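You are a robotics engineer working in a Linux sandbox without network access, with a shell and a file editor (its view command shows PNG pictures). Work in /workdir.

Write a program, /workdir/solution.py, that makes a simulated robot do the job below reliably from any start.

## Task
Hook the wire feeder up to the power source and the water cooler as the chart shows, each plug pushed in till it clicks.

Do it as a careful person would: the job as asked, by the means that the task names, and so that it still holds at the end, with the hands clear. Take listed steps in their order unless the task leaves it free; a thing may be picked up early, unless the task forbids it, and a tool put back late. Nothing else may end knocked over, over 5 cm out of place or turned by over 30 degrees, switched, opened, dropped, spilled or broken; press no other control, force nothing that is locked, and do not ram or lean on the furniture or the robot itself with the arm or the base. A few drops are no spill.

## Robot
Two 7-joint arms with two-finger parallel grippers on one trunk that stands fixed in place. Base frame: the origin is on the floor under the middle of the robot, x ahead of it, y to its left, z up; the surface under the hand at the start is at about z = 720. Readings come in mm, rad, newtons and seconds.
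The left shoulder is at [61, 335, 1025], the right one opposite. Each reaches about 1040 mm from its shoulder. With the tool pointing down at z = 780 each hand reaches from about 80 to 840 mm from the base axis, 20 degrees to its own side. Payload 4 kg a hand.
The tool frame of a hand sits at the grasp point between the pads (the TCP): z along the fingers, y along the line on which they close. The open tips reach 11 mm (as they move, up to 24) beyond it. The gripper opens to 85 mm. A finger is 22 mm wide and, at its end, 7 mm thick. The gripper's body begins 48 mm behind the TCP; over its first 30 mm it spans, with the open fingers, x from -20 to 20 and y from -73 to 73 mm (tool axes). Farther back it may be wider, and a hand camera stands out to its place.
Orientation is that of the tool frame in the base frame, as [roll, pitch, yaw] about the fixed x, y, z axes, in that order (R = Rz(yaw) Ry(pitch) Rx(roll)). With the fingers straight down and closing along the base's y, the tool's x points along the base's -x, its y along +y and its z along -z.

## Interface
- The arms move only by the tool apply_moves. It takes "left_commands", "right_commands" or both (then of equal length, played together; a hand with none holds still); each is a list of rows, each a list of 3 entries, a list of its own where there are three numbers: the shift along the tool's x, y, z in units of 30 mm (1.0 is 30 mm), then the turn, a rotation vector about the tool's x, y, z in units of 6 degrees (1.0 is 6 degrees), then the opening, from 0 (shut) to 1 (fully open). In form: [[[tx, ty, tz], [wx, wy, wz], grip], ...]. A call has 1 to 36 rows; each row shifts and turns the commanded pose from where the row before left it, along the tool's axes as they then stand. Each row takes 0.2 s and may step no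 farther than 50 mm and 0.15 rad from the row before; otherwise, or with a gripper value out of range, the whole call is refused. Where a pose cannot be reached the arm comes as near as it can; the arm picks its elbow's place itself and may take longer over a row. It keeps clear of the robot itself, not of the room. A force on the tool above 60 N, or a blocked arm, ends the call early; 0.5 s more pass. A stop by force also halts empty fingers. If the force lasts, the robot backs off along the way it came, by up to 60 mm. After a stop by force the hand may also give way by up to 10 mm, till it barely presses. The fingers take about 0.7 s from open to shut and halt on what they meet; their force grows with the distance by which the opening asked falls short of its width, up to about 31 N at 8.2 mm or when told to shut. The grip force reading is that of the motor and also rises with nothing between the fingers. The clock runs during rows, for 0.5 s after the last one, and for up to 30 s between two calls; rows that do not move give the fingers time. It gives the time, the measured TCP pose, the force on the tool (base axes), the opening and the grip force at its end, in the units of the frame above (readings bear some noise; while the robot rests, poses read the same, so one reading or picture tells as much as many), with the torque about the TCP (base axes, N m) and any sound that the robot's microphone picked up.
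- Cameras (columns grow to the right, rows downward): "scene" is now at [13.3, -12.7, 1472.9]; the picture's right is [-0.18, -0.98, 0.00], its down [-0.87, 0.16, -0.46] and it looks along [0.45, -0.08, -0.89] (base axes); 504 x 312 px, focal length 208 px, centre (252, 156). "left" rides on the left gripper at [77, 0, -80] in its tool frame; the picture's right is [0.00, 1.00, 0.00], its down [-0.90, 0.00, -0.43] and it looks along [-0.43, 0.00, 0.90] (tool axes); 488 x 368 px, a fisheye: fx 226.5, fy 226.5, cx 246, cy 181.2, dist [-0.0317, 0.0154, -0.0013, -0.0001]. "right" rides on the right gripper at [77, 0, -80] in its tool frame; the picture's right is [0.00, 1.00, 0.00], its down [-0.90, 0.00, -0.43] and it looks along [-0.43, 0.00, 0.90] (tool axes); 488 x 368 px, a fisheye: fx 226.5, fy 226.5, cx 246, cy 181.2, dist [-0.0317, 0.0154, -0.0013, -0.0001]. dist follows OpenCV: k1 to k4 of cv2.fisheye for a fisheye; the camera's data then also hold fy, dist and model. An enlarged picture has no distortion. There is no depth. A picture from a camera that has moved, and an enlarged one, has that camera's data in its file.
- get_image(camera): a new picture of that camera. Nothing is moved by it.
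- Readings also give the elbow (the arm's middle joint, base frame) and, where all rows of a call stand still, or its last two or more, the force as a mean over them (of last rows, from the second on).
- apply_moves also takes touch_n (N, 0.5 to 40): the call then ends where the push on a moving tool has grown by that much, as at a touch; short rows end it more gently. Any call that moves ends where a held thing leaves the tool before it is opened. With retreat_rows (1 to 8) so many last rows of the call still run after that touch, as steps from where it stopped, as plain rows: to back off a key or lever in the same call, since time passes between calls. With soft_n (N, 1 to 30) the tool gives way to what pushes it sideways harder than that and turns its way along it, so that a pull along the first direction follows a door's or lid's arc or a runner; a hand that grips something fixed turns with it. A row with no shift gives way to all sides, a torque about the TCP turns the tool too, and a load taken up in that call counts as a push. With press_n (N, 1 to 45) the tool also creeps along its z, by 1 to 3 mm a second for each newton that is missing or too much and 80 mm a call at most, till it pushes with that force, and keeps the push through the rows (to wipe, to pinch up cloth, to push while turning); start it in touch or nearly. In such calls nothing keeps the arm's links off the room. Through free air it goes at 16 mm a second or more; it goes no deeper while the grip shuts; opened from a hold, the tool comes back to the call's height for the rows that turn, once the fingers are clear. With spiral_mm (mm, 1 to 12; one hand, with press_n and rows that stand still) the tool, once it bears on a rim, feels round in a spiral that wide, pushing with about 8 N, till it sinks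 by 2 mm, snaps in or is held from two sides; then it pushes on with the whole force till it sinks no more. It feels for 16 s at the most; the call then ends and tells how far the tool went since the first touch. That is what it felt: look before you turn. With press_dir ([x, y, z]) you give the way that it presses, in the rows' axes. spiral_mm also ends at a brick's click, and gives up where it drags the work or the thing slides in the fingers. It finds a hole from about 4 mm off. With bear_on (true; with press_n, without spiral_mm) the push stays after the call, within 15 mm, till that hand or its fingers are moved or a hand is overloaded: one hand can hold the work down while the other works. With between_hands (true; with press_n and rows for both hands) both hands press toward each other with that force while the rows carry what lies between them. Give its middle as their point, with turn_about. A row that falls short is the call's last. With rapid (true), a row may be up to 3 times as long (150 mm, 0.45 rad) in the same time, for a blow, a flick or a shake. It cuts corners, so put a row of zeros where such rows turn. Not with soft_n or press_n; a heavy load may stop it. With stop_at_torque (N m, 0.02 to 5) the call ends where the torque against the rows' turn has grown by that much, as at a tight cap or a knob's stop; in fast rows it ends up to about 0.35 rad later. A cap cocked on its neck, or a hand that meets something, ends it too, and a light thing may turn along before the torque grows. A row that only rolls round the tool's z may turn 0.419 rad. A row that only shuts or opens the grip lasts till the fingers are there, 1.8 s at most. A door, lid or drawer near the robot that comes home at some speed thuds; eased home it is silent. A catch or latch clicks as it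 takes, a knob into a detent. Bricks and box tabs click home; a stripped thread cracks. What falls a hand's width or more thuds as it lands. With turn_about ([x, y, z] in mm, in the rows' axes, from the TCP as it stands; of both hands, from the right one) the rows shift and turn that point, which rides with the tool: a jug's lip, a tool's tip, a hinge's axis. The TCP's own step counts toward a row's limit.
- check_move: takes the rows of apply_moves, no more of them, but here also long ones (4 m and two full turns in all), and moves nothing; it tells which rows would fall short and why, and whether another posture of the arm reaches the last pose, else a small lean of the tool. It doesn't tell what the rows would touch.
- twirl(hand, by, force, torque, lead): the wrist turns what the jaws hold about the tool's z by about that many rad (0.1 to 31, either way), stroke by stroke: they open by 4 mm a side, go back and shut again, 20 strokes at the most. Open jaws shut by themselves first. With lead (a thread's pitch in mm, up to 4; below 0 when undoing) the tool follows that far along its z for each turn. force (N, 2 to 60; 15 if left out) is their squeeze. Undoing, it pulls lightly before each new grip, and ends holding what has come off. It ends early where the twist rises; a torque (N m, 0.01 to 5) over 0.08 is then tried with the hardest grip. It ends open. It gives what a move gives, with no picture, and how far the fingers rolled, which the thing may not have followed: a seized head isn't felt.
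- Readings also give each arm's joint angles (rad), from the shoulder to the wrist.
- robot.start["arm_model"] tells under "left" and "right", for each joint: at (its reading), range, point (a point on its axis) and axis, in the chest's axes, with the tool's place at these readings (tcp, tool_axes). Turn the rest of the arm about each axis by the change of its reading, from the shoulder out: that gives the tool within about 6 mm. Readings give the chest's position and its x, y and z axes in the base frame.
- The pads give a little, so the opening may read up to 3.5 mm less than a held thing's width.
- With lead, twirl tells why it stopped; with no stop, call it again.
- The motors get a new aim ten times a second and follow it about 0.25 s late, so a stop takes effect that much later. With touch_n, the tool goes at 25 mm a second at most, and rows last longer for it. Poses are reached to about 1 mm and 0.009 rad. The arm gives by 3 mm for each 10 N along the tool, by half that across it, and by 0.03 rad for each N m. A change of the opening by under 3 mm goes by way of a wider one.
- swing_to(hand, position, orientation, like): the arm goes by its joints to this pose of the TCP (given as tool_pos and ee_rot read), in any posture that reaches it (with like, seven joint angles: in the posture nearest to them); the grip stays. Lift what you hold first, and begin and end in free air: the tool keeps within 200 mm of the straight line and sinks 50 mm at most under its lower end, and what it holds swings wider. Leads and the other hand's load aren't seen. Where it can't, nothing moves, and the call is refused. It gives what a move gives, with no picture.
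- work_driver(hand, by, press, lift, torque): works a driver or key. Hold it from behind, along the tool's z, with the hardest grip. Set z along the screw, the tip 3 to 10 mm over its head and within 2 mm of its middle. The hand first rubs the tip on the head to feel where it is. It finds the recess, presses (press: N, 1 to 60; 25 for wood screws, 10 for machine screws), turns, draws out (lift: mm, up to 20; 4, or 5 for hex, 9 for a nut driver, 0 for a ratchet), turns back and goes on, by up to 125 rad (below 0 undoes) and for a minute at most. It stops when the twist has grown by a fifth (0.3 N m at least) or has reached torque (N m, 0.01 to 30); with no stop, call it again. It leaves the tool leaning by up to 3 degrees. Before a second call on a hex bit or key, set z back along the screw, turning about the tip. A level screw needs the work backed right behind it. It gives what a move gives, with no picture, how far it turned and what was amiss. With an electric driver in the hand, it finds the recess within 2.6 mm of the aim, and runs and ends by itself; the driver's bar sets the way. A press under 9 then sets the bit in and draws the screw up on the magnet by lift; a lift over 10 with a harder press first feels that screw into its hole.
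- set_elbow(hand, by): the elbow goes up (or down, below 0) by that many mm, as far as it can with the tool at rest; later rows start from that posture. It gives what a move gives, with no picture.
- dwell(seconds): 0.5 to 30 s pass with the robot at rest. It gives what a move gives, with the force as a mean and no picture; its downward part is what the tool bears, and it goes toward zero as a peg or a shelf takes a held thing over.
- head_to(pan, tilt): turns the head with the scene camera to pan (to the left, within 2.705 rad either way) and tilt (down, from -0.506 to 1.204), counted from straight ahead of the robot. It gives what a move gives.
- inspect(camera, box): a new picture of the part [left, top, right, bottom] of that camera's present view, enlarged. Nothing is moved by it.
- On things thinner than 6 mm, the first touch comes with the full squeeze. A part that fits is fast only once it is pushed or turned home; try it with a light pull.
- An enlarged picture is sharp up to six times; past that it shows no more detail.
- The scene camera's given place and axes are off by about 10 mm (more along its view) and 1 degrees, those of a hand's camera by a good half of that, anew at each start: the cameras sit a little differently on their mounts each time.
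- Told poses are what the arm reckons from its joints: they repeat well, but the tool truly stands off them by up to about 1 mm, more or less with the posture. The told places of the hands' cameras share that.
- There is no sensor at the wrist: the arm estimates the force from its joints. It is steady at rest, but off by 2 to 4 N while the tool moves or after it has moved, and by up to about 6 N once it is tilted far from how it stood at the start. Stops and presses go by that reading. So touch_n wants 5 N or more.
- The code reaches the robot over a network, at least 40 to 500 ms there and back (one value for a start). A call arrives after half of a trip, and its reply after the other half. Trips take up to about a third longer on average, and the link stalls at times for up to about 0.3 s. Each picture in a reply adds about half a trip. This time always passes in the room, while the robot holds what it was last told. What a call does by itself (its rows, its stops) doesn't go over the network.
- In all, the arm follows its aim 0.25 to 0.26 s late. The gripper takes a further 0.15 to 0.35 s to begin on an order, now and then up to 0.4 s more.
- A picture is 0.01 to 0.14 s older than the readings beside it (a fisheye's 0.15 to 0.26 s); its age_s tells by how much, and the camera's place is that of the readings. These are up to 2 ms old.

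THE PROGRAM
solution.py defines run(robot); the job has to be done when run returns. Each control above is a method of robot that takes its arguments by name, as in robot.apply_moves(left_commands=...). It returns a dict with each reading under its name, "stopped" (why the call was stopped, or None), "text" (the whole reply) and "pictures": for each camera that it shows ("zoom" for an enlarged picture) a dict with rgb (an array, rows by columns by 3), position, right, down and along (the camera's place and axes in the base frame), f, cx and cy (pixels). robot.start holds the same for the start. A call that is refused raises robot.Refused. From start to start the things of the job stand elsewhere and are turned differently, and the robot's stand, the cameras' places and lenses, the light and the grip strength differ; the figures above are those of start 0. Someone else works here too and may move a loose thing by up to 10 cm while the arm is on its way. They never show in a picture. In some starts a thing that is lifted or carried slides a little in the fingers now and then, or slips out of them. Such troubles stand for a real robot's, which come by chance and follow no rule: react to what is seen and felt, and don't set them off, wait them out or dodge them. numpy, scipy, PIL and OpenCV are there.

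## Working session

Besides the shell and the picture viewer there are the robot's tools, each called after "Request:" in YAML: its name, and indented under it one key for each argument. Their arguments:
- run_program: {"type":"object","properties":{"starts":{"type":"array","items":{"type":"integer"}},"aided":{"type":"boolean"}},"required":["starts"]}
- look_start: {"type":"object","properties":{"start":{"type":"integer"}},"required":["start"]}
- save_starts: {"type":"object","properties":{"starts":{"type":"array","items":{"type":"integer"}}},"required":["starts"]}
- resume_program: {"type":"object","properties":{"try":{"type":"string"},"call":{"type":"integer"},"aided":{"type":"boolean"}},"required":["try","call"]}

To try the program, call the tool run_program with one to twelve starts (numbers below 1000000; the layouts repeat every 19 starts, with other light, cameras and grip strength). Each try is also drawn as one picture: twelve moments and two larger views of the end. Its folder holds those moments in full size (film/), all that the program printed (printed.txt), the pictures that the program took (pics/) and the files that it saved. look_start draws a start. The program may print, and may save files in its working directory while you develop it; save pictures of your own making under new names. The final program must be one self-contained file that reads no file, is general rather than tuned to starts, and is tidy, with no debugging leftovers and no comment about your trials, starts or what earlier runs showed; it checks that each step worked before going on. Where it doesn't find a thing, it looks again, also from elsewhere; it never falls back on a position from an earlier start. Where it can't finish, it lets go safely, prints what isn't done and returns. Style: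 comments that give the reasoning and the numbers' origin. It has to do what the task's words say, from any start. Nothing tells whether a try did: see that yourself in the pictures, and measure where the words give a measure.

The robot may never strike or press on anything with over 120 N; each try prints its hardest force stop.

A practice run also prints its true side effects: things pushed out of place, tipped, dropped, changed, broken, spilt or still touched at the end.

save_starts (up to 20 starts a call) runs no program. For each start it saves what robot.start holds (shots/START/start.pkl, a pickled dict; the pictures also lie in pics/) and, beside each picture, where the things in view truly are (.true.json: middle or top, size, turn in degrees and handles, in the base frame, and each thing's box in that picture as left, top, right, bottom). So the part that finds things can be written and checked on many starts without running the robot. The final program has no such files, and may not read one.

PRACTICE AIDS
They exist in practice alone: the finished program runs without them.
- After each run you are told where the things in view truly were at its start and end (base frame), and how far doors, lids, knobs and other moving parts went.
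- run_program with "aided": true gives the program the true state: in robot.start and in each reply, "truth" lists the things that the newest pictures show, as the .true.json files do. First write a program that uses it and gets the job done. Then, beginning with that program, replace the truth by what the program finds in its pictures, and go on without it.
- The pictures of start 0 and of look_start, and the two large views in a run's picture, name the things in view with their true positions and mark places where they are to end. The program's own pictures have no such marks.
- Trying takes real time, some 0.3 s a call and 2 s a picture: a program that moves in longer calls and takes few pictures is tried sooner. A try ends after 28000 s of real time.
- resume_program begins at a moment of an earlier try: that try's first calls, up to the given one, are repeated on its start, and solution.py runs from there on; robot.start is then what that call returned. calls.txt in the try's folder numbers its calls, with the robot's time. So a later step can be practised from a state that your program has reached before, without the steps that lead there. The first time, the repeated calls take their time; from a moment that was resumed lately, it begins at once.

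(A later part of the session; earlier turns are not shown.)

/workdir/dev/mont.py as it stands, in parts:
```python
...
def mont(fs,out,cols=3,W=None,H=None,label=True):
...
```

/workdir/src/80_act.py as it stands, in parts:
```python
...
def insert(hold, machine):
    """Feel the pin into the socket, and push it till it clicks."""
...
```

Request:
run_program:
  starts: [1007,1008,1009,1010,1011,1012,1013,1014,1015,1016,1017,1021]

```text
start 1007: the program ran to its end; ended at 438 s after 240 calls; force stops 0; side effects: none; picture: runs/021_start1007/film.png
truly, at the start (base frame, mm): black power lead middle [282.0, 126.0, 724.0]; black power lead plug middle [391.0, 294.0, 731.0], turned -82.0 degrees; black power lead plug middle [431.0, -8.0, 731.0], turned -82.0 degrees; yellow control lead middle [321.0, 89.0, 724.0]; yellow control lead plug middle [370.0, 191.0, 730.0], turned -69.0 degrees; yellow control lead plug middle [426.0, 46.0, 730.0], turned -69.0 degrees; blue hose middle [317.0, -218.0, 724.0]; blue hose plug middle [423.0, -388.0, 729.0], turned -99.0 degrees; blue hose plug middle [468.0, -86.0, 729.0], turned -99.0 degrees; red hose middle [357.0, -219.0, 725.0]; red hose plug middle [427.0, -307.0, 729.0], turned -98.0 degrees; red hose plug middle [450.0, -154.0, 729.0], turned -98.0 degrees; hook-up chart middle [722.0, -36.0, 960.0], turned -91.0 degrees
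truly, at the end (base frame, mm): black power lead middle [417.0, 142.0, 745.0]; black power lead plug middle [544.0, 295.0, 769.0], turned -90.0 degrees; black power lead plug middle [544.0, -10.0, 769.0], turned -90.0 degrees; yellow control lead middle [462.0, 138.0, 763.0]; yellow control lead plug middle [544.0, 215.0, 770.0], turned -90.0 degrees; yellow control lead plug middle [544.0, 60.0, 770.0], turned -90.0 degrees; blue hose middle [418.0, -232.0, 743.0]; blue hose plug middle [544.0, -385.0, 770.0], turned -90.0 degrees; blue hose plug middle [544.0, -80.0, 769.0], turned -90.0 degrees; red hose middle [462.0, -227.0, 765.0]; red hose plug middle [544.0, -305.0, 770.0], turned -90.0 degrees; red hose plug middle [545.0, -150.0, 770.0], turned -90.0 degrees
All eight plugs are clicked in.

start 1008: the program ran to its end; ended at 410 s after 244 calls; force stops 0; side effects: none; picture: runs/021_start1008/film.png
truly, at the start (base frame, mm): black power lead middle [401.0, 228.0, 725.0]; black power lead plug middle [517.0, 390.0, 731.0], turned -85.0 degrees; black power lead plug middle [543.0, 87.0, 731.0], turned -85.0 degrees; yellow control lead middle [460.0, 255.0, 724.0]; yellow control lead plug middle [563.0, 303.0, 730.0], turned -108.0 degrees; yellow control lead plug middle [514.0, 156.0, 730.0], turned -108.0 degrees; blue hose middle [409.0, -172.0, 724.0]; blue hose plug middle [560.0, -303.0, 729.0], turned -81.0 degrees; blue hose plug middle [514.0, -2.0, 729.0], turned -81.0 degrees; red hose middle [421.0, -123.0, 725.0]; red hose plug middle [498.0, -205.0, 729.0], turned -94.0 degrees; red hose plug middle [508.0, -50.0, 729.0], turned -94.0 degrees; hook-up chart middle [764.0, 37.0, 960.0], turned -89.0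 degrees
truly, at the end (base frame, mm): black power lead middle [467.0, 243.0, 747.0]; black power lead plug middle [594.0, 395.0, 770.0], turned -90.0 degrees; black power lead plug middle [594.0, 90.0, 770.0], turned -90.0 degrees; yellow control lead middle [512.0, 237.0, 767.0]; yellow control lead plug middle [594.0, 315.0, 771.0], turned -90.0 degrees; yellow control lead plug middle [594.0, 160.0, 771.0], turned -90.0 degrees; blue hose middle [468.0, -133.0, 744.0]; blue hose plug middle [595.0, -285.0, 770.0], turned -90.0 degrees; blue hose plug middle [594.0, 20.0, 770.0], turned -90.0 degrees; red hose middle [513.0, -127.0, 765.0]; red hose plug middle [595.0, -205.0, 770.0], turned -90.0 degrees; red hose plug middle [594.0, -50.0, 770.0], turned -90.0 degrees
All eight plugs are clicked in.

start 1009: the program ran to its end; ended at 431 s after 243 calls; force stops 0; side effects: none; picture: runs/021_start1009/film.png
truly, at the start (base frame, mm): black power lead middle [312.0, 54.0, 723.0]; black power lead plug middle [418.0, 224.0, 731.0], turned -82.0 degrees; black power lead plug middle [463.0, -78.0, 731.0], turned -81.0 degrees; yellow control lead middle [440.0, 139.0, 724.0]; yellow control lead plug middle [531.0, 205.0, 730.0], turned -98.0 degrees; yellow control lead plug middle [511.0, 51.0, 730.0], turned -98.0 degrees; blue hose middle [344.0, -248.0, 724.0]; blue hose plug middle [415.0, -436.0, 729.0], turned -110.0 degrees; blue hose plug middle [517.0, -148.0, 729.0], turned -110.0 degrees; red hose middle [414.0, -286.0, 725.0]; red hose plug middle [489.0, -371.0, 729.0], turned -95.0 degrees; red hose plug middle [503.0, -216.0, 729.0], turned -95.0 degrees; hook-up chart middle [773.0, -71.0, 960.0], turned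 -93.0 degrees
truly, at the end (base frame, mm): black power lead middle [467.0, 92.0, 747.0]; black power lead plug middle [594.0, 245.0, 770.0], turned -90.0 degrees; black power lead plug middle [594.0, -60.0, 770.0], turned -90.0 degrees; yellow control lead middle [512.0, 87.0, 765.0]; yellow control lead plug middle [594.0, 165.0, 770.0], turned -90.0 degrees; yellow control lead plug middle [594.0, 10.0, 771.0], turned -90.0 degrees; blue hose middle [468.0, -283.0, 744.0]; blue hose plug middle [594.0, -435.0, 770.0], turned -90.0 degrees; blue hose plug middle [594.0, -130.0, 770.0], turned -90.0 degrees; red hose middle [512.0, -277.0, 765.0]; red hose plug middle [594.0, -355.0, 770.0], turned -90.0 degrees; red hose plug middle [594.0, -200.0, 770.0], turned -91.0 degrees
All eight plugs are clicked in.

start 1010: the program ran to its end; ended at 416 s after 240 calls; force stops 0; side effects: none; picture: runs/021_start1010/film.png
truly, at the start (base frame, mm): black power lead middle [522.0, 203.0, 727.0]; black power lead plug middle [657.0, 348.0, 731.0], turned -93.0 degrees; black power lead plug middle [647.0, 44.0, 731.0], turned -93.0 degrees; yellow control lead middle [518.0, 153.0, 724.0]; yellow control lead plug middle [558.0, 256.0, 730.0], turned -65.0 degrees; yellow control lead plug middle [625.0, 127.0, 730.0], turned -59.0 degrees; blue hose middle [492.0, -111.0, 724.0]; blue hose plug middle [553.0, -302.0, 729.0], turned -113.0 degrees; blue hose plug middle [670.0, -20.0, 729.0], turned -113.0 degrees; red hose middle [480.0, -135.0, 725.0]; red hose plug middle [552.0, -222.0, 729.0], turned -97.0 degrees; red hose plug middle [571.0, -68.0, 729.0], turned -97.0 degrees; hook-up chart middle [865.0, 24.0, 960.0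], turned -90.0 degrees
truly, at the end (base frame, mm): black power lead middle [567.0, 193.0, 746.0]; black power lead plug middle [694.0, 345.0, 770.0], turned -90.0 degrees; black power lead plug middle [694.0, 40.0, 769.0], turned -90.0 degrees; yellow control lead middle [612.0, 187.0, 763.0]; yellow control lead plug middle [694.0, 265.0, 770.0], turned -90.0 degrees; yellow control lead plug middle [694.0, 110.0, 770.0], turned -90.0 degrees; blue hose middle [567.0, -184.0, 746.0]; blue hose plug middle [694.0, -335.0, 770.0], turned -90.0 degrees; blue hose plug middle [694.0, -30.0, 769.0], turned -91.0 degrees; red hose middle [612.0, -177.0, 765.0]; red hose plug middle [695.0, -255.0, 770.0], turned -90.0 degrees; red hose plug middle [694.0, -100.0, 770.0], turned -90.0 degrees
All eight plugs are clicked in.

start 1011: the program ran to its end; ended at 435 s after 243 calls; force stops 0; side effects: none; picture: runs/021_start1011/film.png
truly, at the start (base frame, mm): black power lead middle [409.0, 239.0, 725.0]; black power lead plug middle [529.0, 399.0, 731.0], turned -87.0 degrees; black power lead plug middle [548.0, 95.0, 731.0], turned -87.0 degrees; yellow control lead middle [496.0, 253.0, 724.0]; yellow control lead plug middle [555.0, 349.0, 730.0], turned -75.0 degrees; yellow control lead plug middle [595.0, 199.0, 730.0], turned -75.0 degrees; blue hose middle [371.0, -96.0, 722.0]; blue hose plug middle [492.0, -255.0, 729.0], turned -93.0 degrees; blue hose plug middle [508.0, 49.0, 729.0], turned -93.0 degrees; red hose middle [509.0, -96.0, 725.0]; red hose plug middle [587.0, -178.0, 729.0], turned -93.0 degrees; red hose plug middle [595.0, -23.0, 729.0], turned -93.0 degrees; hook-up chart middle [842.0, 45.0,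 960.0], turned -93.0 degrees
truly, at the end (base frame, mm): black power lead middle [517.0, 243.0, 748.0]; black power lead plug middle [644.0, 395.0, 770.0], turned -90.0 degrees; black power lead plug middle [644.0, 90.0, 770.0], turned -90.0 degrees; yellow control lead middle [562.0, 237.0, 765.0]; yellow control lead plug middle [644.0, 315.0, 771.0], turned -90.0 degrees; yellow control lead plug middle [644.0, 160.0, 770.0], turned -90.0 degrees; blue hose middle [518.0, -132.0, 744.0]; blue hose plug middle [644.0, -285.0, 770.0], turned -90.0 degrees; blue hose plug middle [644.0, 20.0, 770.0], turned -90.0 degrees; red hose middle [562.0, -127.0, 765.0]; red hose plug middle [644.0, -205.0, 770.0], turned -90.0 degrees; red hose plug middle [644.0, -50.0, 770.0], turned -90.0 degrees
All eight plugs are clicked in.

start 1012: the program ran to its end; ended at 441 s after 236 calls; force stops 0; side effects: none; picture: runs/021_start1012/film.png
truly, at the start (base frame, mm): black power lead middle [373.0, 246.0, 724.0]; black power lead plug middle [534.0, 365.0, 731.0], turned -103.0 degrees; black power lead plug middle [465.0, 68.0, 731.0], turned -103.0 degrees; yellow control lead middle [511.0, 168.0, 724.0]; yellow control lead plug middle [597.0, 241.0, 730.0], turned -93.0 degrees; yellow control lead plug middle [589.0, 86.0, 730.0], turned -93.0 degrees; blue hose middle [458.0, -171.0, 724.0]; blue hose plug middle [624.0, -284.0, 729.0], turned -75.0 degrees; blue hose plug middle [543.0, 10.0, 729.0], turned -75.0 degrees; red hose middle [515.0, -105.0, 725.0]; red hose plug middle [589.0, -191.0, 729.0], turned -96.0 degrees; red hose plug middle [605.0, -36.0, 729.0], turned -96.0 degrees; hook-up chart middle [831.0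, 47.0, 960.0], turned -89.0 degrees
truly, at the end (base frame, mm): black power lead middle [517.0, 242.0, 745.0]; black power lead plug middle [644.0, 395.0, 769.0], turned -90.0 degrees; black power lead plug middle [644.0, 90.0, 769.0], turned -90.0 degrees; yellow control lead middle [562.0, 237.0, 766.0]; yellow control lead plug middle [644.0, 315.0, 771.0], turned -90.0 degrees; yellow control lead plug middle [645.0, 160.0, 770.0], turned -90.0 degrees; blue hose middle [518.0, -133.0, 743.0]; blue hose plug middle [644.0, -285.0, 770.0], turned -90.0 degrees; blue hose plug middle [644.0, 20.0, 769.0], turned -90.0 degrees; red hose middle [562.0, -127.0, 765.0]; red hose plug middle [644.0, -205.0, 770.0], turned -90.0 degrees; red hose plug middle [644.0, -50.0, 770.0], turned -90.0 degrees
All eight plugs are clicked in.

start 1013: the program ran to its end; ended at 534 s after 278 calls; force stops 0; side effects: none; picture: runs/021_start1013/film.png
truly, at the start (base frame, mm): black power lead middle [345.0, 167.0, 725.0]; black power lead plug middle [465.0, 327.0, 731.0], turned -87.0 degrees; black power lead plug middle [484.0, 23.0, 731.0], turned -86.0 degrees; yellow control lead middle [396.0, 203.0, 724.0]; yellow control lead plug middle [504.0, 234.0, 730.0], turned -117.0 degrees; yellow control lead plug middle [434.0, 96.0, 730.0], turned -117.0 degrees; blue hose middle [443.0, -145.0, 724.0]; blue hose plug middle [572.0, -290.0, 729.0], turned -91.0 degrees; blue hose plug middle [576.0, 15.0, 729.0], turned -90.0 degrees; red hose middle [497.0, -102.0, 725.0]; red hose plug middle [583.0, -175.0, 729.0], turned -87.0 degrees; red hose plug middle [574.0, -21.0, 729.0], turned -87.0 degrees; hook-up chart middle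 [781.0, 23.0, 960.0], turned -93.0 degrees
truly, at the end (base frame, mm): black power lead middle [467.0, 193.0, 746.0]; black power lead plug middle [594.0, 345.0, 770.0], turned -90.0 degrees; black power lead plug middle [594.0, 40.0, 769.0], turned -90.0 degrees; yellow control lead middle [511.0, 187.0, 767.0]; yellow control lead plug middle [594.0, 265.0, 771.0], turned -90.0 degrees; yellow control lead plug middle [594.0, 110.0, 771.0], turned -90.0 degrees; blue hose middle [467.0, -191.0, 742.0]; blue hose plug middle [595.0, -335.0, 770.0], turned -90.0 degrees; blue hose plug middle [594.0, -30.0, 769.0], turned -90.0 degrees; red hose middle [516.0, -183.0, 773.0]; red hose plug middle [594.0, -256.0, 769.0], turned -88.0 degrees; red hose plug middle [594.0, -100.0, 770.0], turned -89.0 degrees
Setback: the right hand was stopped on its way: stopped in row 13 (right hand): the force on the tool changed by as much as was asked; the commanded pose now lies on the row's line, as far along as the tool got.
All eight plugs are clicked in.

start 1014: the program ran to its end; ended at 651 s after 328 calls; force stops 0; side effects: none; picture: runs/021_start1014/film.png
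truly, at the start (base frame, mm): black power lead middle [440.0, 181.0, 725.0]; black power lead plug middle [579.0, 325.0, 731.0], turned -93.0 degrees; black power lead plug middle [561.0, 21.0, 731.0], turned -93.0 degrees; yellow control lead middle [541.0, 86.0, 724.0]; yellow control lead plug middle [587.0, 184.0, 730.0], turned -65.0 degrees; yellow control lead plug middle [651.0, 43.0, 730.0], turned -65.0 degrees; blue hose middle [469.0, -130.0, 724.0]; blue hose plug middle [542.0, -310.0, 729.0], turned -106.0 degrees; blue hose plug middle [645.0, -29.0, 729.0], turned -108.0 degrees; red hose middle [613.0, -128.0, 725.0]; red hose plug middle [578.0, -229.0, 729.0], turned -155.0 degrees; red hose plug middle [701.0, -186.0, 729.0], turned -170.0 degrees
truly, at the end (base frame, mm): black power lead middle [567.0, 193.0, 746.0]; black power lead plug middle [694.0, 345.0, 769.0], turned -90.0 degrees; black power lead plug middle [694.0, 40.0, 770.0], turned -90.0 degrees; yellow control lead middle [612.0, 195.0, 765.0]; yellow control lead plug middle [694.0, 265.0, 770.0], turned -90.0 degrees; yellow control lead plug middle [694.0, 110.0, 770.0], turned -90.0 degrees; blue hose middle [569.0, -184.0, 743.0]; blue hose plug middle [694.0, -335.0, 770.0], turned -90.0 degrees; blue hose plug middle [694.0, -30.0, 770.0], turned -90.0 degrees; red hose middle [613.0, -176.0, 770.0]; red hose plug middle [694.0, -255.0, 770.0], turned -90.0 degrees; red hose plug middle [694.0, -100.0, 769.0], turned -91.0 degrees
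Setback: the right hand was stopped on its way: stopped in row 11 (right hand): the force on the tool changed by as much as was asked; the commanded pose now lies on the row's line, as far along as the tool got.
Setback: the right hand was stopped on its way: stopped in row 12 (right hand): the force on the tool changed by as much as was asked; the commanded pose now lies on the row's line, as far along as the tool got.
All eight plugs are clicked in.

start 1015: the program ran to its end; ended at 488 s after 243 calls; force stops 0; side effects: none; picture: runs/021_start1015/film.png
truly, at the start (base frame, mm): black power lead middle [481.0, 207.0, 725.0]; black power lead plug middle [573.0, 381.0, 731.0], turned -76.0 degrees; black power lead plug middle [645.0, 85.0, 731.0], turned -76.0 degrees; yellow control lead middle [560.0, 325.0, 724.0]; yellow control lead plug middle [674.0, 349.0, 730.0], turned -123.0 degrees; yellow control lead plug middle [589.0, 219.0, 730.0], turned -123.0 degrees; blue hose middle [384.0, -108.0, 714.0]; blue hose plug middle [523.0, -249.0, 730.0], turned -85.0 degrees; blue hose plug middle [501.0, 52.0, 730.0], turned -87.0 degrees; red hose middle [491.0, -71.0, 725.0]; red hose plug middle [555.0, -164.0, 729.0], turned -102.0 degrees; red hose plug middle [587.0, -12.0, 729.0], turned -102.0 degrees; hook-up chart middle [876.0, 34.0, 960.0], turned -95.0 degrees
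truly, at the end (base frame, mm): black power lead middle [566.0, 247.0, 748.0]; black power lead plug middle [694.0, 395.0, 770.0], turned -90.0 degrees; black power lead plug middle [694.0, 90.0, 770.0], turned -90.0 degrees; yellow control lead middle [612.0, 233.0, 763.0]; yellow control lead plug middle [694.0, 315.0, 770.0], turned -90.0 degrees; yellow control lead plug middle [694.0, 160.0, 770.0], turned -90.0 degrees; blue hose middle [569.0, -132.0, 743.0]; blue hose plug middle [695.0, -285.0, 770.0], turned -90.0 degrees; blue hose plug middle [694.0, 20.0, 770.0], turned -90.0 degrees; red hose middle [612.0, -127.0, 765.0]; red hose plug middle [694.0, -205.0, 770.0], turned -90.0 degrees; red hose plug middle [694.0, -50.0, 770.0], turned -90.0 degrees
All eight plugs are clicked in.

start 1016: the program ran to its end; ended at 444 s after 236 calls; force stops 0; side effects: none; picture: runs/021_start1016/film.png
truly, at the start (base frame, mm): black power lead middle [336.0, 112.0, 725.0]; black power lead plug middle [440.0, 283.0, 731.0], turned -81.0 degrees; black power lead plug middle [487.0, -19.0, 731.0], turned -81.0 degrees; yellow control lead middle [460.0, 153.0, 724.0]; yellow control lead plug middle [550.0, 221.0, 730.0], turned -97.0 degrees; yellow control lead plug middle [533.0, 67.0, 730.0], turned -97.0 degrees; blue hose middle [341.0, -209.0, 724.0]; blue hose plug middle [439.0, -383.0, 729.0], turned -101.0 degrees; blue hose plug middle [497.0, -84.0, 729.0], turned -101.0 degrees; red hose middle [465.0, -304.0, 725.0]; red hose plug middle [575.0, -328.0, 729.0], turned -59.0 degrees; red hose plug middle [495.0, -195.0, 729.0], turned -59.0 degrees; hook-up chart middle [782.0, -24.0, 960.0], turned -92.0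 degrees
truly, at the end (base frame, mm): black power lead middle [467.0, 142.0, 745.0]; black power lead plug middle [594.0, 295.0, 769.0], turned -90.0 degrees; black power lead plug middle [594.0, -10.0, 769.0], turned -89.0 degrees; yellow control lead middle [512.0, 137.0, 763.0]; yellow control lead plug middle [594.0, 215.0, 770.0], turned -90.0 degrees; yellow control lead plug middle [594.0, 60.0, 770.0], turned -90.0 degrees; blue hose middle [468.0, -233.0, 745.0]; blue hose plug middle [595.0, -385.0, 770.0], turned -90.0 degrees; blue hose plug middle [595.0, -80.0, 770.0], turned -90.0 degrees; red hose middle [512.0, -227.0, 765.0]; red hose plug middle [595.0, -305.0, 770.0], turned -90.0 degrees; red hose plug middle [595.0, -150.0, 770.0], turned -90.0 degrees
All eight plugs are clicked in.

start 1017: the program ran to its end; ended at 404 s after 241 calls; force stops 0; side effects: none; picture: runs/021_start1017/film.png
truly, at the start (base frame, mm): black power lead middle [300.0, 156.0, 725.0]; black power lead plug middle [467.0, 265.0, 731.0], turned -107.0 degrees; black power lead plug middle [380.0, -27.0, 731.0], turned -107.0 degrees; yellow control lead middle [405.0, 20.0, 724.0]; yellow control lead plug middle [438.0, 128.0, 730.0], turned -61.0 degrees; yellow control lead plug middle [514.0, -7.0, 730.0], turned -60.0 degrees; blue hose middle [311.0, -276.0, 724.0]; blue hose plug middle [463.0, -406.0, 729.0], turned -81.0 degrees; blue hose plug middle [415.0, -104.0, 729.0], turned -81.0 degrees; red hose middle [403.0, -274.0, 725.0]; red hose plug middle [511.0, -307.0, 729.0], turned -64.0 degrees; red hose plug middle [442.0, -168.0, 729.0], turned -64.0 degrees; hook-up chart middle [724.0, -19.0, 960.0],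 turned -87.0 degrees
truly, at the end (base frame, mm): black power lead middle [417.0, 143.0, 748.0]; black power lead plug middle [544.0, 295.0, 770.0], turned -90.0 degrees; black power lead plug middle [544.0, -10.0, 770.0], turned -90.0 degrees; yellow control lead middle [462.0, 137.0, 767.0]; yellow control lead plug middle [544.0, 215.0, 771.0], turned -90.0 degrees; yellow control lead plug middle [544.0, 60.0, 771.0], turned -90.0 degrees; blue hose middle [418.0, -233.0, 744.0]; blue hose plug middle [544.0, -385.0, 770.0], turned -90.0 degrees; blue hose plug middle [544.0, -80.0, 770.0], turned -90.0 degrees; red hose middle [462.0, -227.0, 764.0]; red hose plug middle [544.0, -305.0, 770.0], turned -90.0 degrees; red hose plug middle [544.0, -150.0, 770.0], turned -90.0 degrees
All eight plugs are clicked in.

start 1021: the program ran to its end; ended at 468 s after 236 calls; force stops 0; side effects: none; picture: runs/021_start1021/film.png
truly, at the start (base frame, mm): black power lead middle [351.0, 236.0, 727.0]; black power lead plug middle [484.0, 396.0, 731.0], turned -87.0 degrees; black power lead plug middle [476.0, 90.0, 731.0], turned -85.0 degrees; yellow control lead middle [335.0, 141.0, 724.0]; yellow control lead plug middle [432.0, 197.0, 730.0], turned -103.0 degrees; yellow control lead plug middle [398.0, 45.0, 730.0], turned -106.0 degrees; blue hose middle [378.0, -137.0, 724.0]; blue hose plug middle [496.0, -300.0, 729.0], turned -95.0 degrees; blue hose plug middle [520.0, 4.0, 729.0], turned -95.0 degrees; red hose middle [409.0, -157.0, 725.0]; red hose plug middle [495.0, -230.0, 729.0], turned -87.0 degrees; red hose plug middle [487.0, -75.0, 729.0], turned -87.0 degrees; hook-up chart middle [770.0, 45.0,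 960.0], turned -94.0 degrees
truly, at the end (base frame, mm): black power lead middle [485.0, 252.0, 759.0]; black power lead plug middle [594.0, 395.0, 770.0], turned -91.0 degrees; black power lead plug middle [594.0, 90.0, 770.0], turned -90.0 degrees; yellow control lead middle [511.0, 236.0, 762.0]; yellow control lead plug middle [594.0, 315.0, 770.0], turned -89.0 degrees; yellow control lead plug middle [594.0, 160.0, 770.0], turned -90.0 degrees; blue hose middle [468.0, -133.0, 742.0]; blue hose plug middle [594.0, -285.0, 769.0], turned -90.0 degrees; blue hose plug middle [594.0, 20.0, 770.0], turned -90.0 degrees; red hose middle [512.0, -127.0, 765.0]; red hose plug middle [594.0, -205.0, 770.0], turned -90.0 degrees; red hose plug middle [594.0, -50.0, 770.0], turned -90.0 degrees
All eight plugs are clicked in.
```

```bash
cd /workdir; md5sum solution.py; ls runs/021_start1013; ls runs/021_start1013/pics | wc -l; grep -n -i "stop" runs/021_start1013/calls.txt | cut -c1-200 | head; sed -n 165,215p runs/021_start1013/calls.txt | cut -c1-110
```

```text
de0ecddb873d59b72d4f85ea61a08648  solution.py
calls.txt
film
film.png
pics
printed.txt
solution.py
184
165 315.4 s apply_moves
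166 315.6 s get_image
167 317.4 s apply_moves
168 317.6 s get_image
169 320.1 s apply_moves
170 320.3 s get_image
171 327.6 s apply_moves
172 328.9 s apply_moves
173 333.2 s apply_moves
174 334.9 s apply_moves
175 340.4 s apply_moves
176 341.7 s apply_moves
177 344.2 s apply_moves
178 347.2 s apply_moves
179 347.4 s get_image
180 349.9 s apply_moves
181 350.1 s get_image
182 351.9 s apply_moves
183 352.1 s get_image
184 357.8 s apply_moves
185 358.0 s inspect
186 359.5 s apply_moves
187 363.9 s apply_moves
188 366.2 s apply_moves
189 370.3 s apply_moves
190 370.6 s inspect
191 372.4 s apply_moves
192 374.5 s apply_moves
193 378.0 s apply_moves
194 379.6 s apply_moves
195 381.5 s apply_moves
196 382.6 s apply_moves
197 382.8 s inspect
198 385.4 s apply_moves
199 385.6 s get_image
200 387.5 s apply_moves
201 387.7 s get_image
202 389.5 s apply_moves
203 389.7 s get_image
204 394.8 s apply_moves
205 395.0 s inspect
206 396.5 s apply_moves
207 400.8 s apply_moves
208 402.5 s apply_moves
209 407.9 s apply_moves
210 408.8 s apply_moves
211 410.8 s apply_moves
212 412.5 s apply_moves
213 414.2 s apply_moves
214 416.7 s apply_moves
215 417.6 s apply_moves
```

View /workdir/runs/021_start1013/film.png

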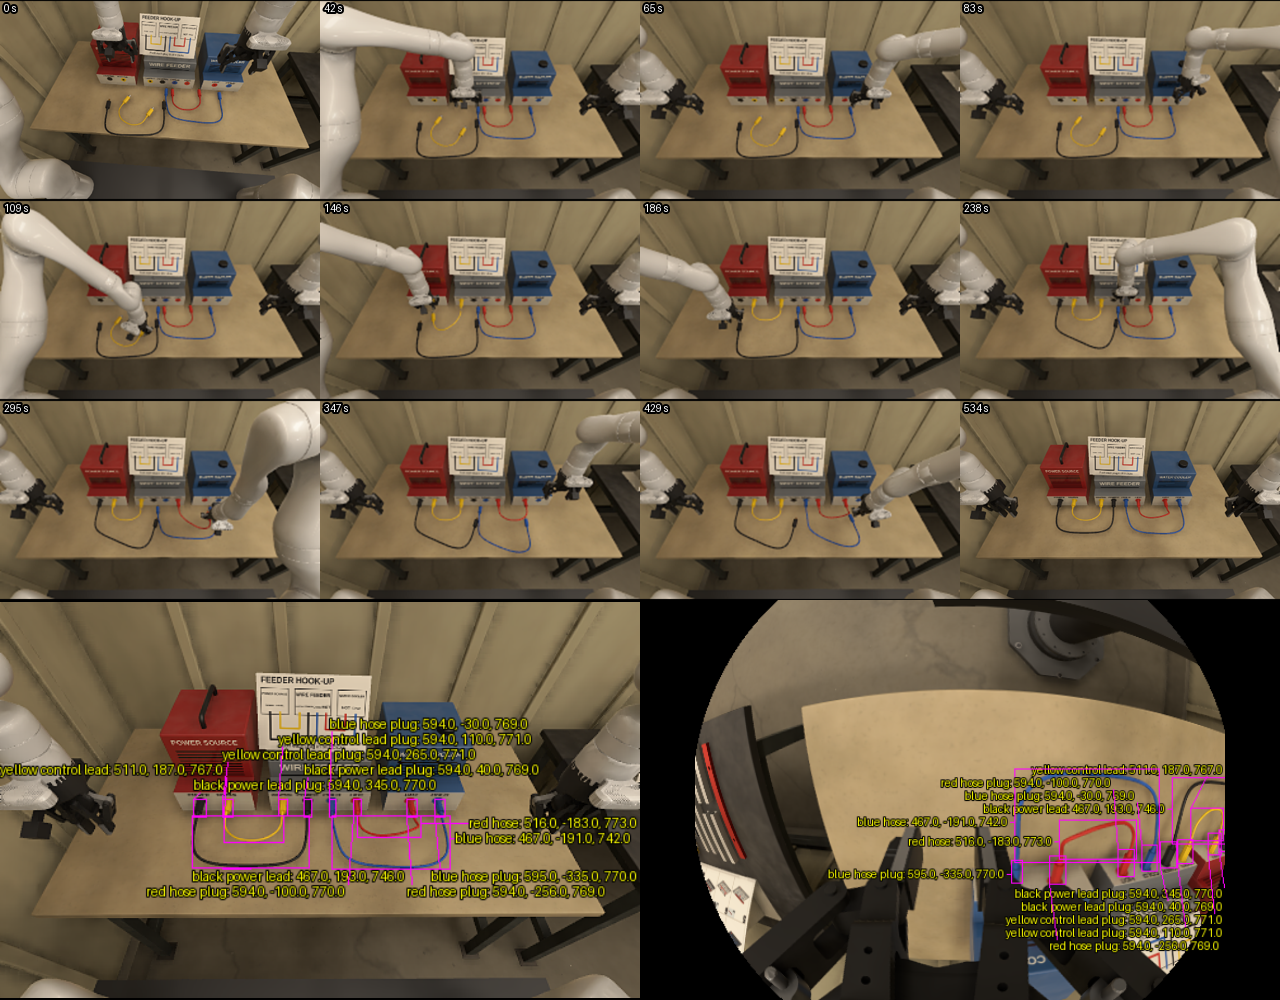

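```bash
cd /workdir; ls runs/021_start1013/pics | grep png | tr '\n' ' ' | cut -c1-1700; echo; sed -n 115,165p runs/021_start1013/calls.txt | awk '{printf "%s:%s:%s ",$1,$2,substr($4,1,3)}'; echo;  sed -n 215,250p runs/021_start1013/calls.txt | awk '{printf "%s:%s:%s ",$1,$2,substr($4,1,3)}'; cat dev/mont.py
```

```text
000_left.png 000_right.png 000_scene.png 010_scene.png 011_zoom.png 012_zoom.png 013_zoom.png 015_left.png 018_left.png 020_left.png 022_left.png 025_left.png 028_left.png 031_left.png 033_left.png 036_left.png 040_right.png 042_right.png 044_right.png 047_right.png 049_right.png 052_right.png 054_right.png 057_right.png 059_right.png 063_left.png 065_left.png 069_left.png 072_zoom.png 079_zoom.png 087_zoom.png 090_left.png 092_left.png 094_left.png 097_zoom.png 103_zoom.png 111_zoom.png 113_left.png 116_left.png 118_left.png 120_zoom.png 127_zoom.png 136_zoom.png 138_left.png 140_left.png 142_left.png 147_right.png 149_right.png 151_right.png 154_zoom.png 160_zoom.png 169_zoom.png 171_right.png 173_right.png 175_right.png 177_zoom.png 183_zoom.png 186_zoom.png 195_zoom.png 197_right.png 199_right.png 201_right.png 212_right.png 214_right.png 216_right.png 218_zoom.png 224_zoom.png 231_zoom.png 233_right.png 236_right.png 238_right.png 240_zoom.png 252_right.png 255_right.png 257_right.png 260_zoom.png 265_zoom.png 274_zoom.png 277_left.png 279_left.png 282_left.png 284_zoom.png 290_zoom.png 297_zoom.png 301_zoom.png 303_zoom.png 306_zoom.png 308_zoom.png 311_zoom.png 313_zoom.png 315_zoom.png 317_zoom.png 

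115:216.8:app 116:216.9:get 117:218.7:app 118:218.9:get 119:224.9:app 120:226.8:app 121:227.8:app 122:228.0:get 123:229.9:app 124:230.1:get 125:232.1:app 126:232.2:get 127:238.4:app 128:238.6:ins 129:240.1:app 130:244.4:app 131:245.7:app 132:251.7:app 133:251.9:ins 134:253.7:app 135:256.2:app 136:259.3:app 137:260.8:app 138:262.7:app 139:264.6:app 140:265.5:app 141:265.6:ins 142:268.2:app 143:268.4:get 144:270.4:app 145:270.5:get 146:272.3:app 147:272.5:get 148:279.3:app 149:279.5:ins 150:281.0:app 151:285.5:app 152:287.0:app 153:292.9:app 154:293.1:ins 155:294.9:app 156:295.1:ins 157:298.5:app 158:301.0:app 159:304.2:app 160:306.3:app 161:308.2:app 162:310.0:app 163:311.0:app 164:311.2:ins 165:315.4:app 
215:417.6:app 216:417.8:get 217:419.8:app 218:420.7:app 219:420.9:get 220:422.9:app 221:423.1:get 222:429.4:app 223:429.6:ins 224:431.7:app 225:436.0:app 226:437.5:app 227:443.8:app 228:444.1:ins 229:446.5:app 230:449.1:app 231:452.2:app 232:454.4:app 233:456.3:app 234:457.8:app 235:458.7:app 236:458.9:ins 237:461.7:app 238:463.4:app 239:463.6:get 240:465.3:app 241:465.5:get 242:467.3:app 243:468.3:app 244:468.5:get 245:474.1:app 246:474.3:ins 247:475.9:app 248:480.4:app 249:481.9:app 250:487.1:app import cv2,glob,numpy as np,sys
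def mont(fs,out,cols=3,W=None,H=None,label=True):
    ims=[cv2.imread(f) if isinstance(f,str) else f for f in fs]
    W=W or max(i.shape[1] for i in ims); H=H or max(i.shape[0] for i in ims)
    o=[]
    for f,i in zip(fs,ims):
        s=min(W/i.shape[1],H/i.shape[0])
        if s<1 or (label==2): i=cv2.resize(i,None,fx=s,fy=s,interpolation=cv2.INTER_AREA if s<1 else cv2.INTER_CUBIC)
        t=np.zeros((H,W,3),np.uint8);t[:i.shape[0],:i.shape[1]]=i[:H,:W]
        if label and isinstance(f,str): cv2.putText(t,f.split('/')[-1],(3,12),0,0.4,(0,255,0),1)
        o.append(t)
    while len(o)%cols:o.append(np.zeros((H,W,3),np.uint8))
    cv2.imwrite(out,np.vstack([np.hstack(o[k:k+cols]) for k in range(0,len(o),cols)]))
if __name__=='__main__':
    mont(sys.argv[3:],sys.argv[1],int(sys.argv[2]))
```

```bash
cd /workdir; P=runs/021_start1013/pics; python3 dev/mont.py v/a.png 3 $P/151_right.png $P/173_right.png $P/199_right.png $P/214_right.png $P/218_zoom.png $P/236_right.png $P/240_zoom.png $P/255_right.png $P/260_zoom.png
```

```text
(no output)
```

View /workdir/v/a.png

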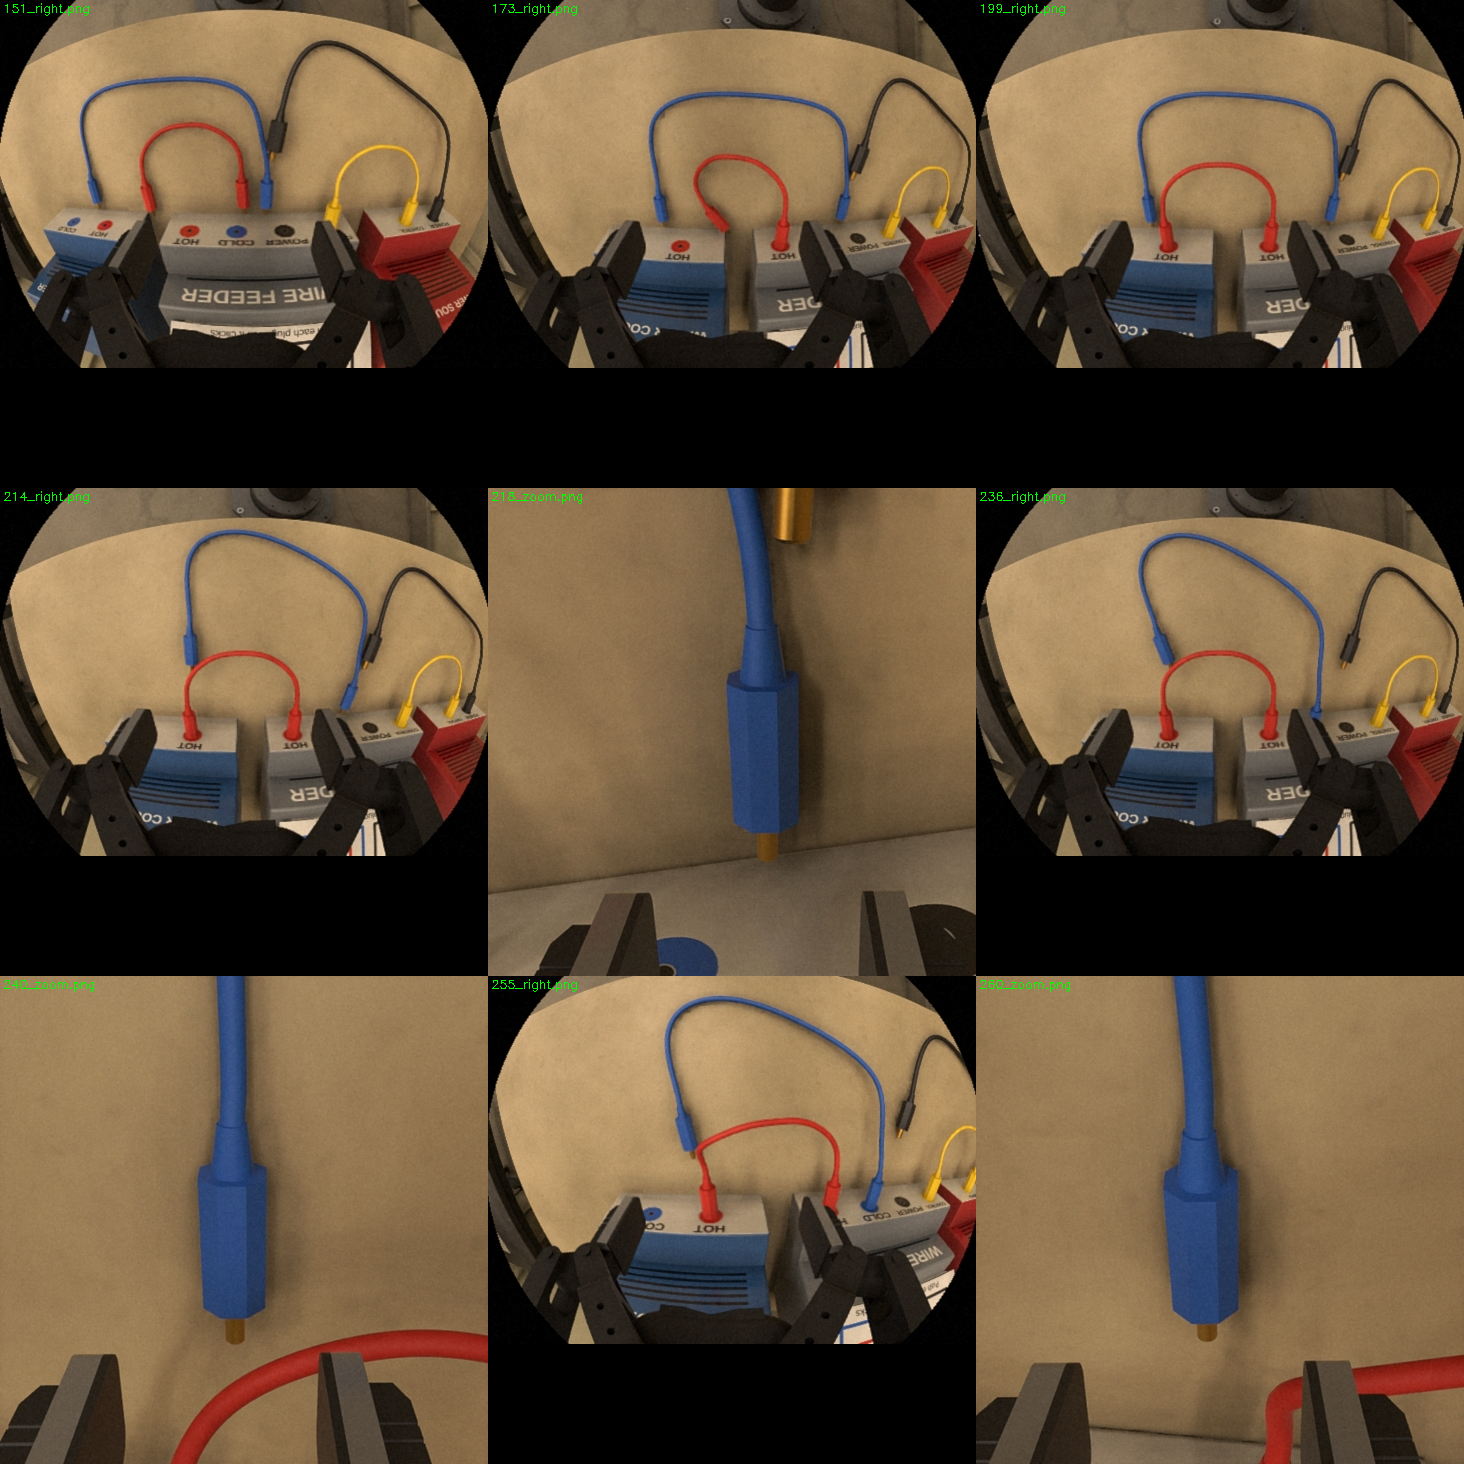

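```bash
cd /workdir; P=runs/021_start1014/pics; ls $P | grep png | tr '\n' ' ' | sed 's/.png//g' | cut -c480-1500
```

```text
ght 184_right 187_right 189_right 199_right 201_right 204_right 214_right 216_right 218_right 220_zoom 226_zoom 235_zoom 237_right 239_right 241_right 244_zoom 249_zoom 258_zoom 260_right 262_right 264_right 266_zoom 277_right 279_right 281_right 284_zoom 294_right 297_right 299_right 309_right 311_right 313_right 315_zoom 321_zoom 329_zoom 331_right 333_right 335_right 339_zoom 344_zoom 351_zoom 355_zoom 358_zoom 360_zoom 362_zoom 366_zoom 368_zoom 370_zoom 372_zoom 
```

```bash
cd /workdir; P=runs/021_start1014/pics; python3 - <<'E'
import sys;sys.path.insert(0,'dev')
from mont import mont
P='runs/021_start1014/pics/'
mont([P+n+'.png' for n in '187_right 201_right 216_right 239_right 262_right 266_zoom 279_right 284_zoom 297_right 311_right 315_zoom 333_right'.split()],'v/a.png',4,380,300)
E
```

```text
(no output)
```

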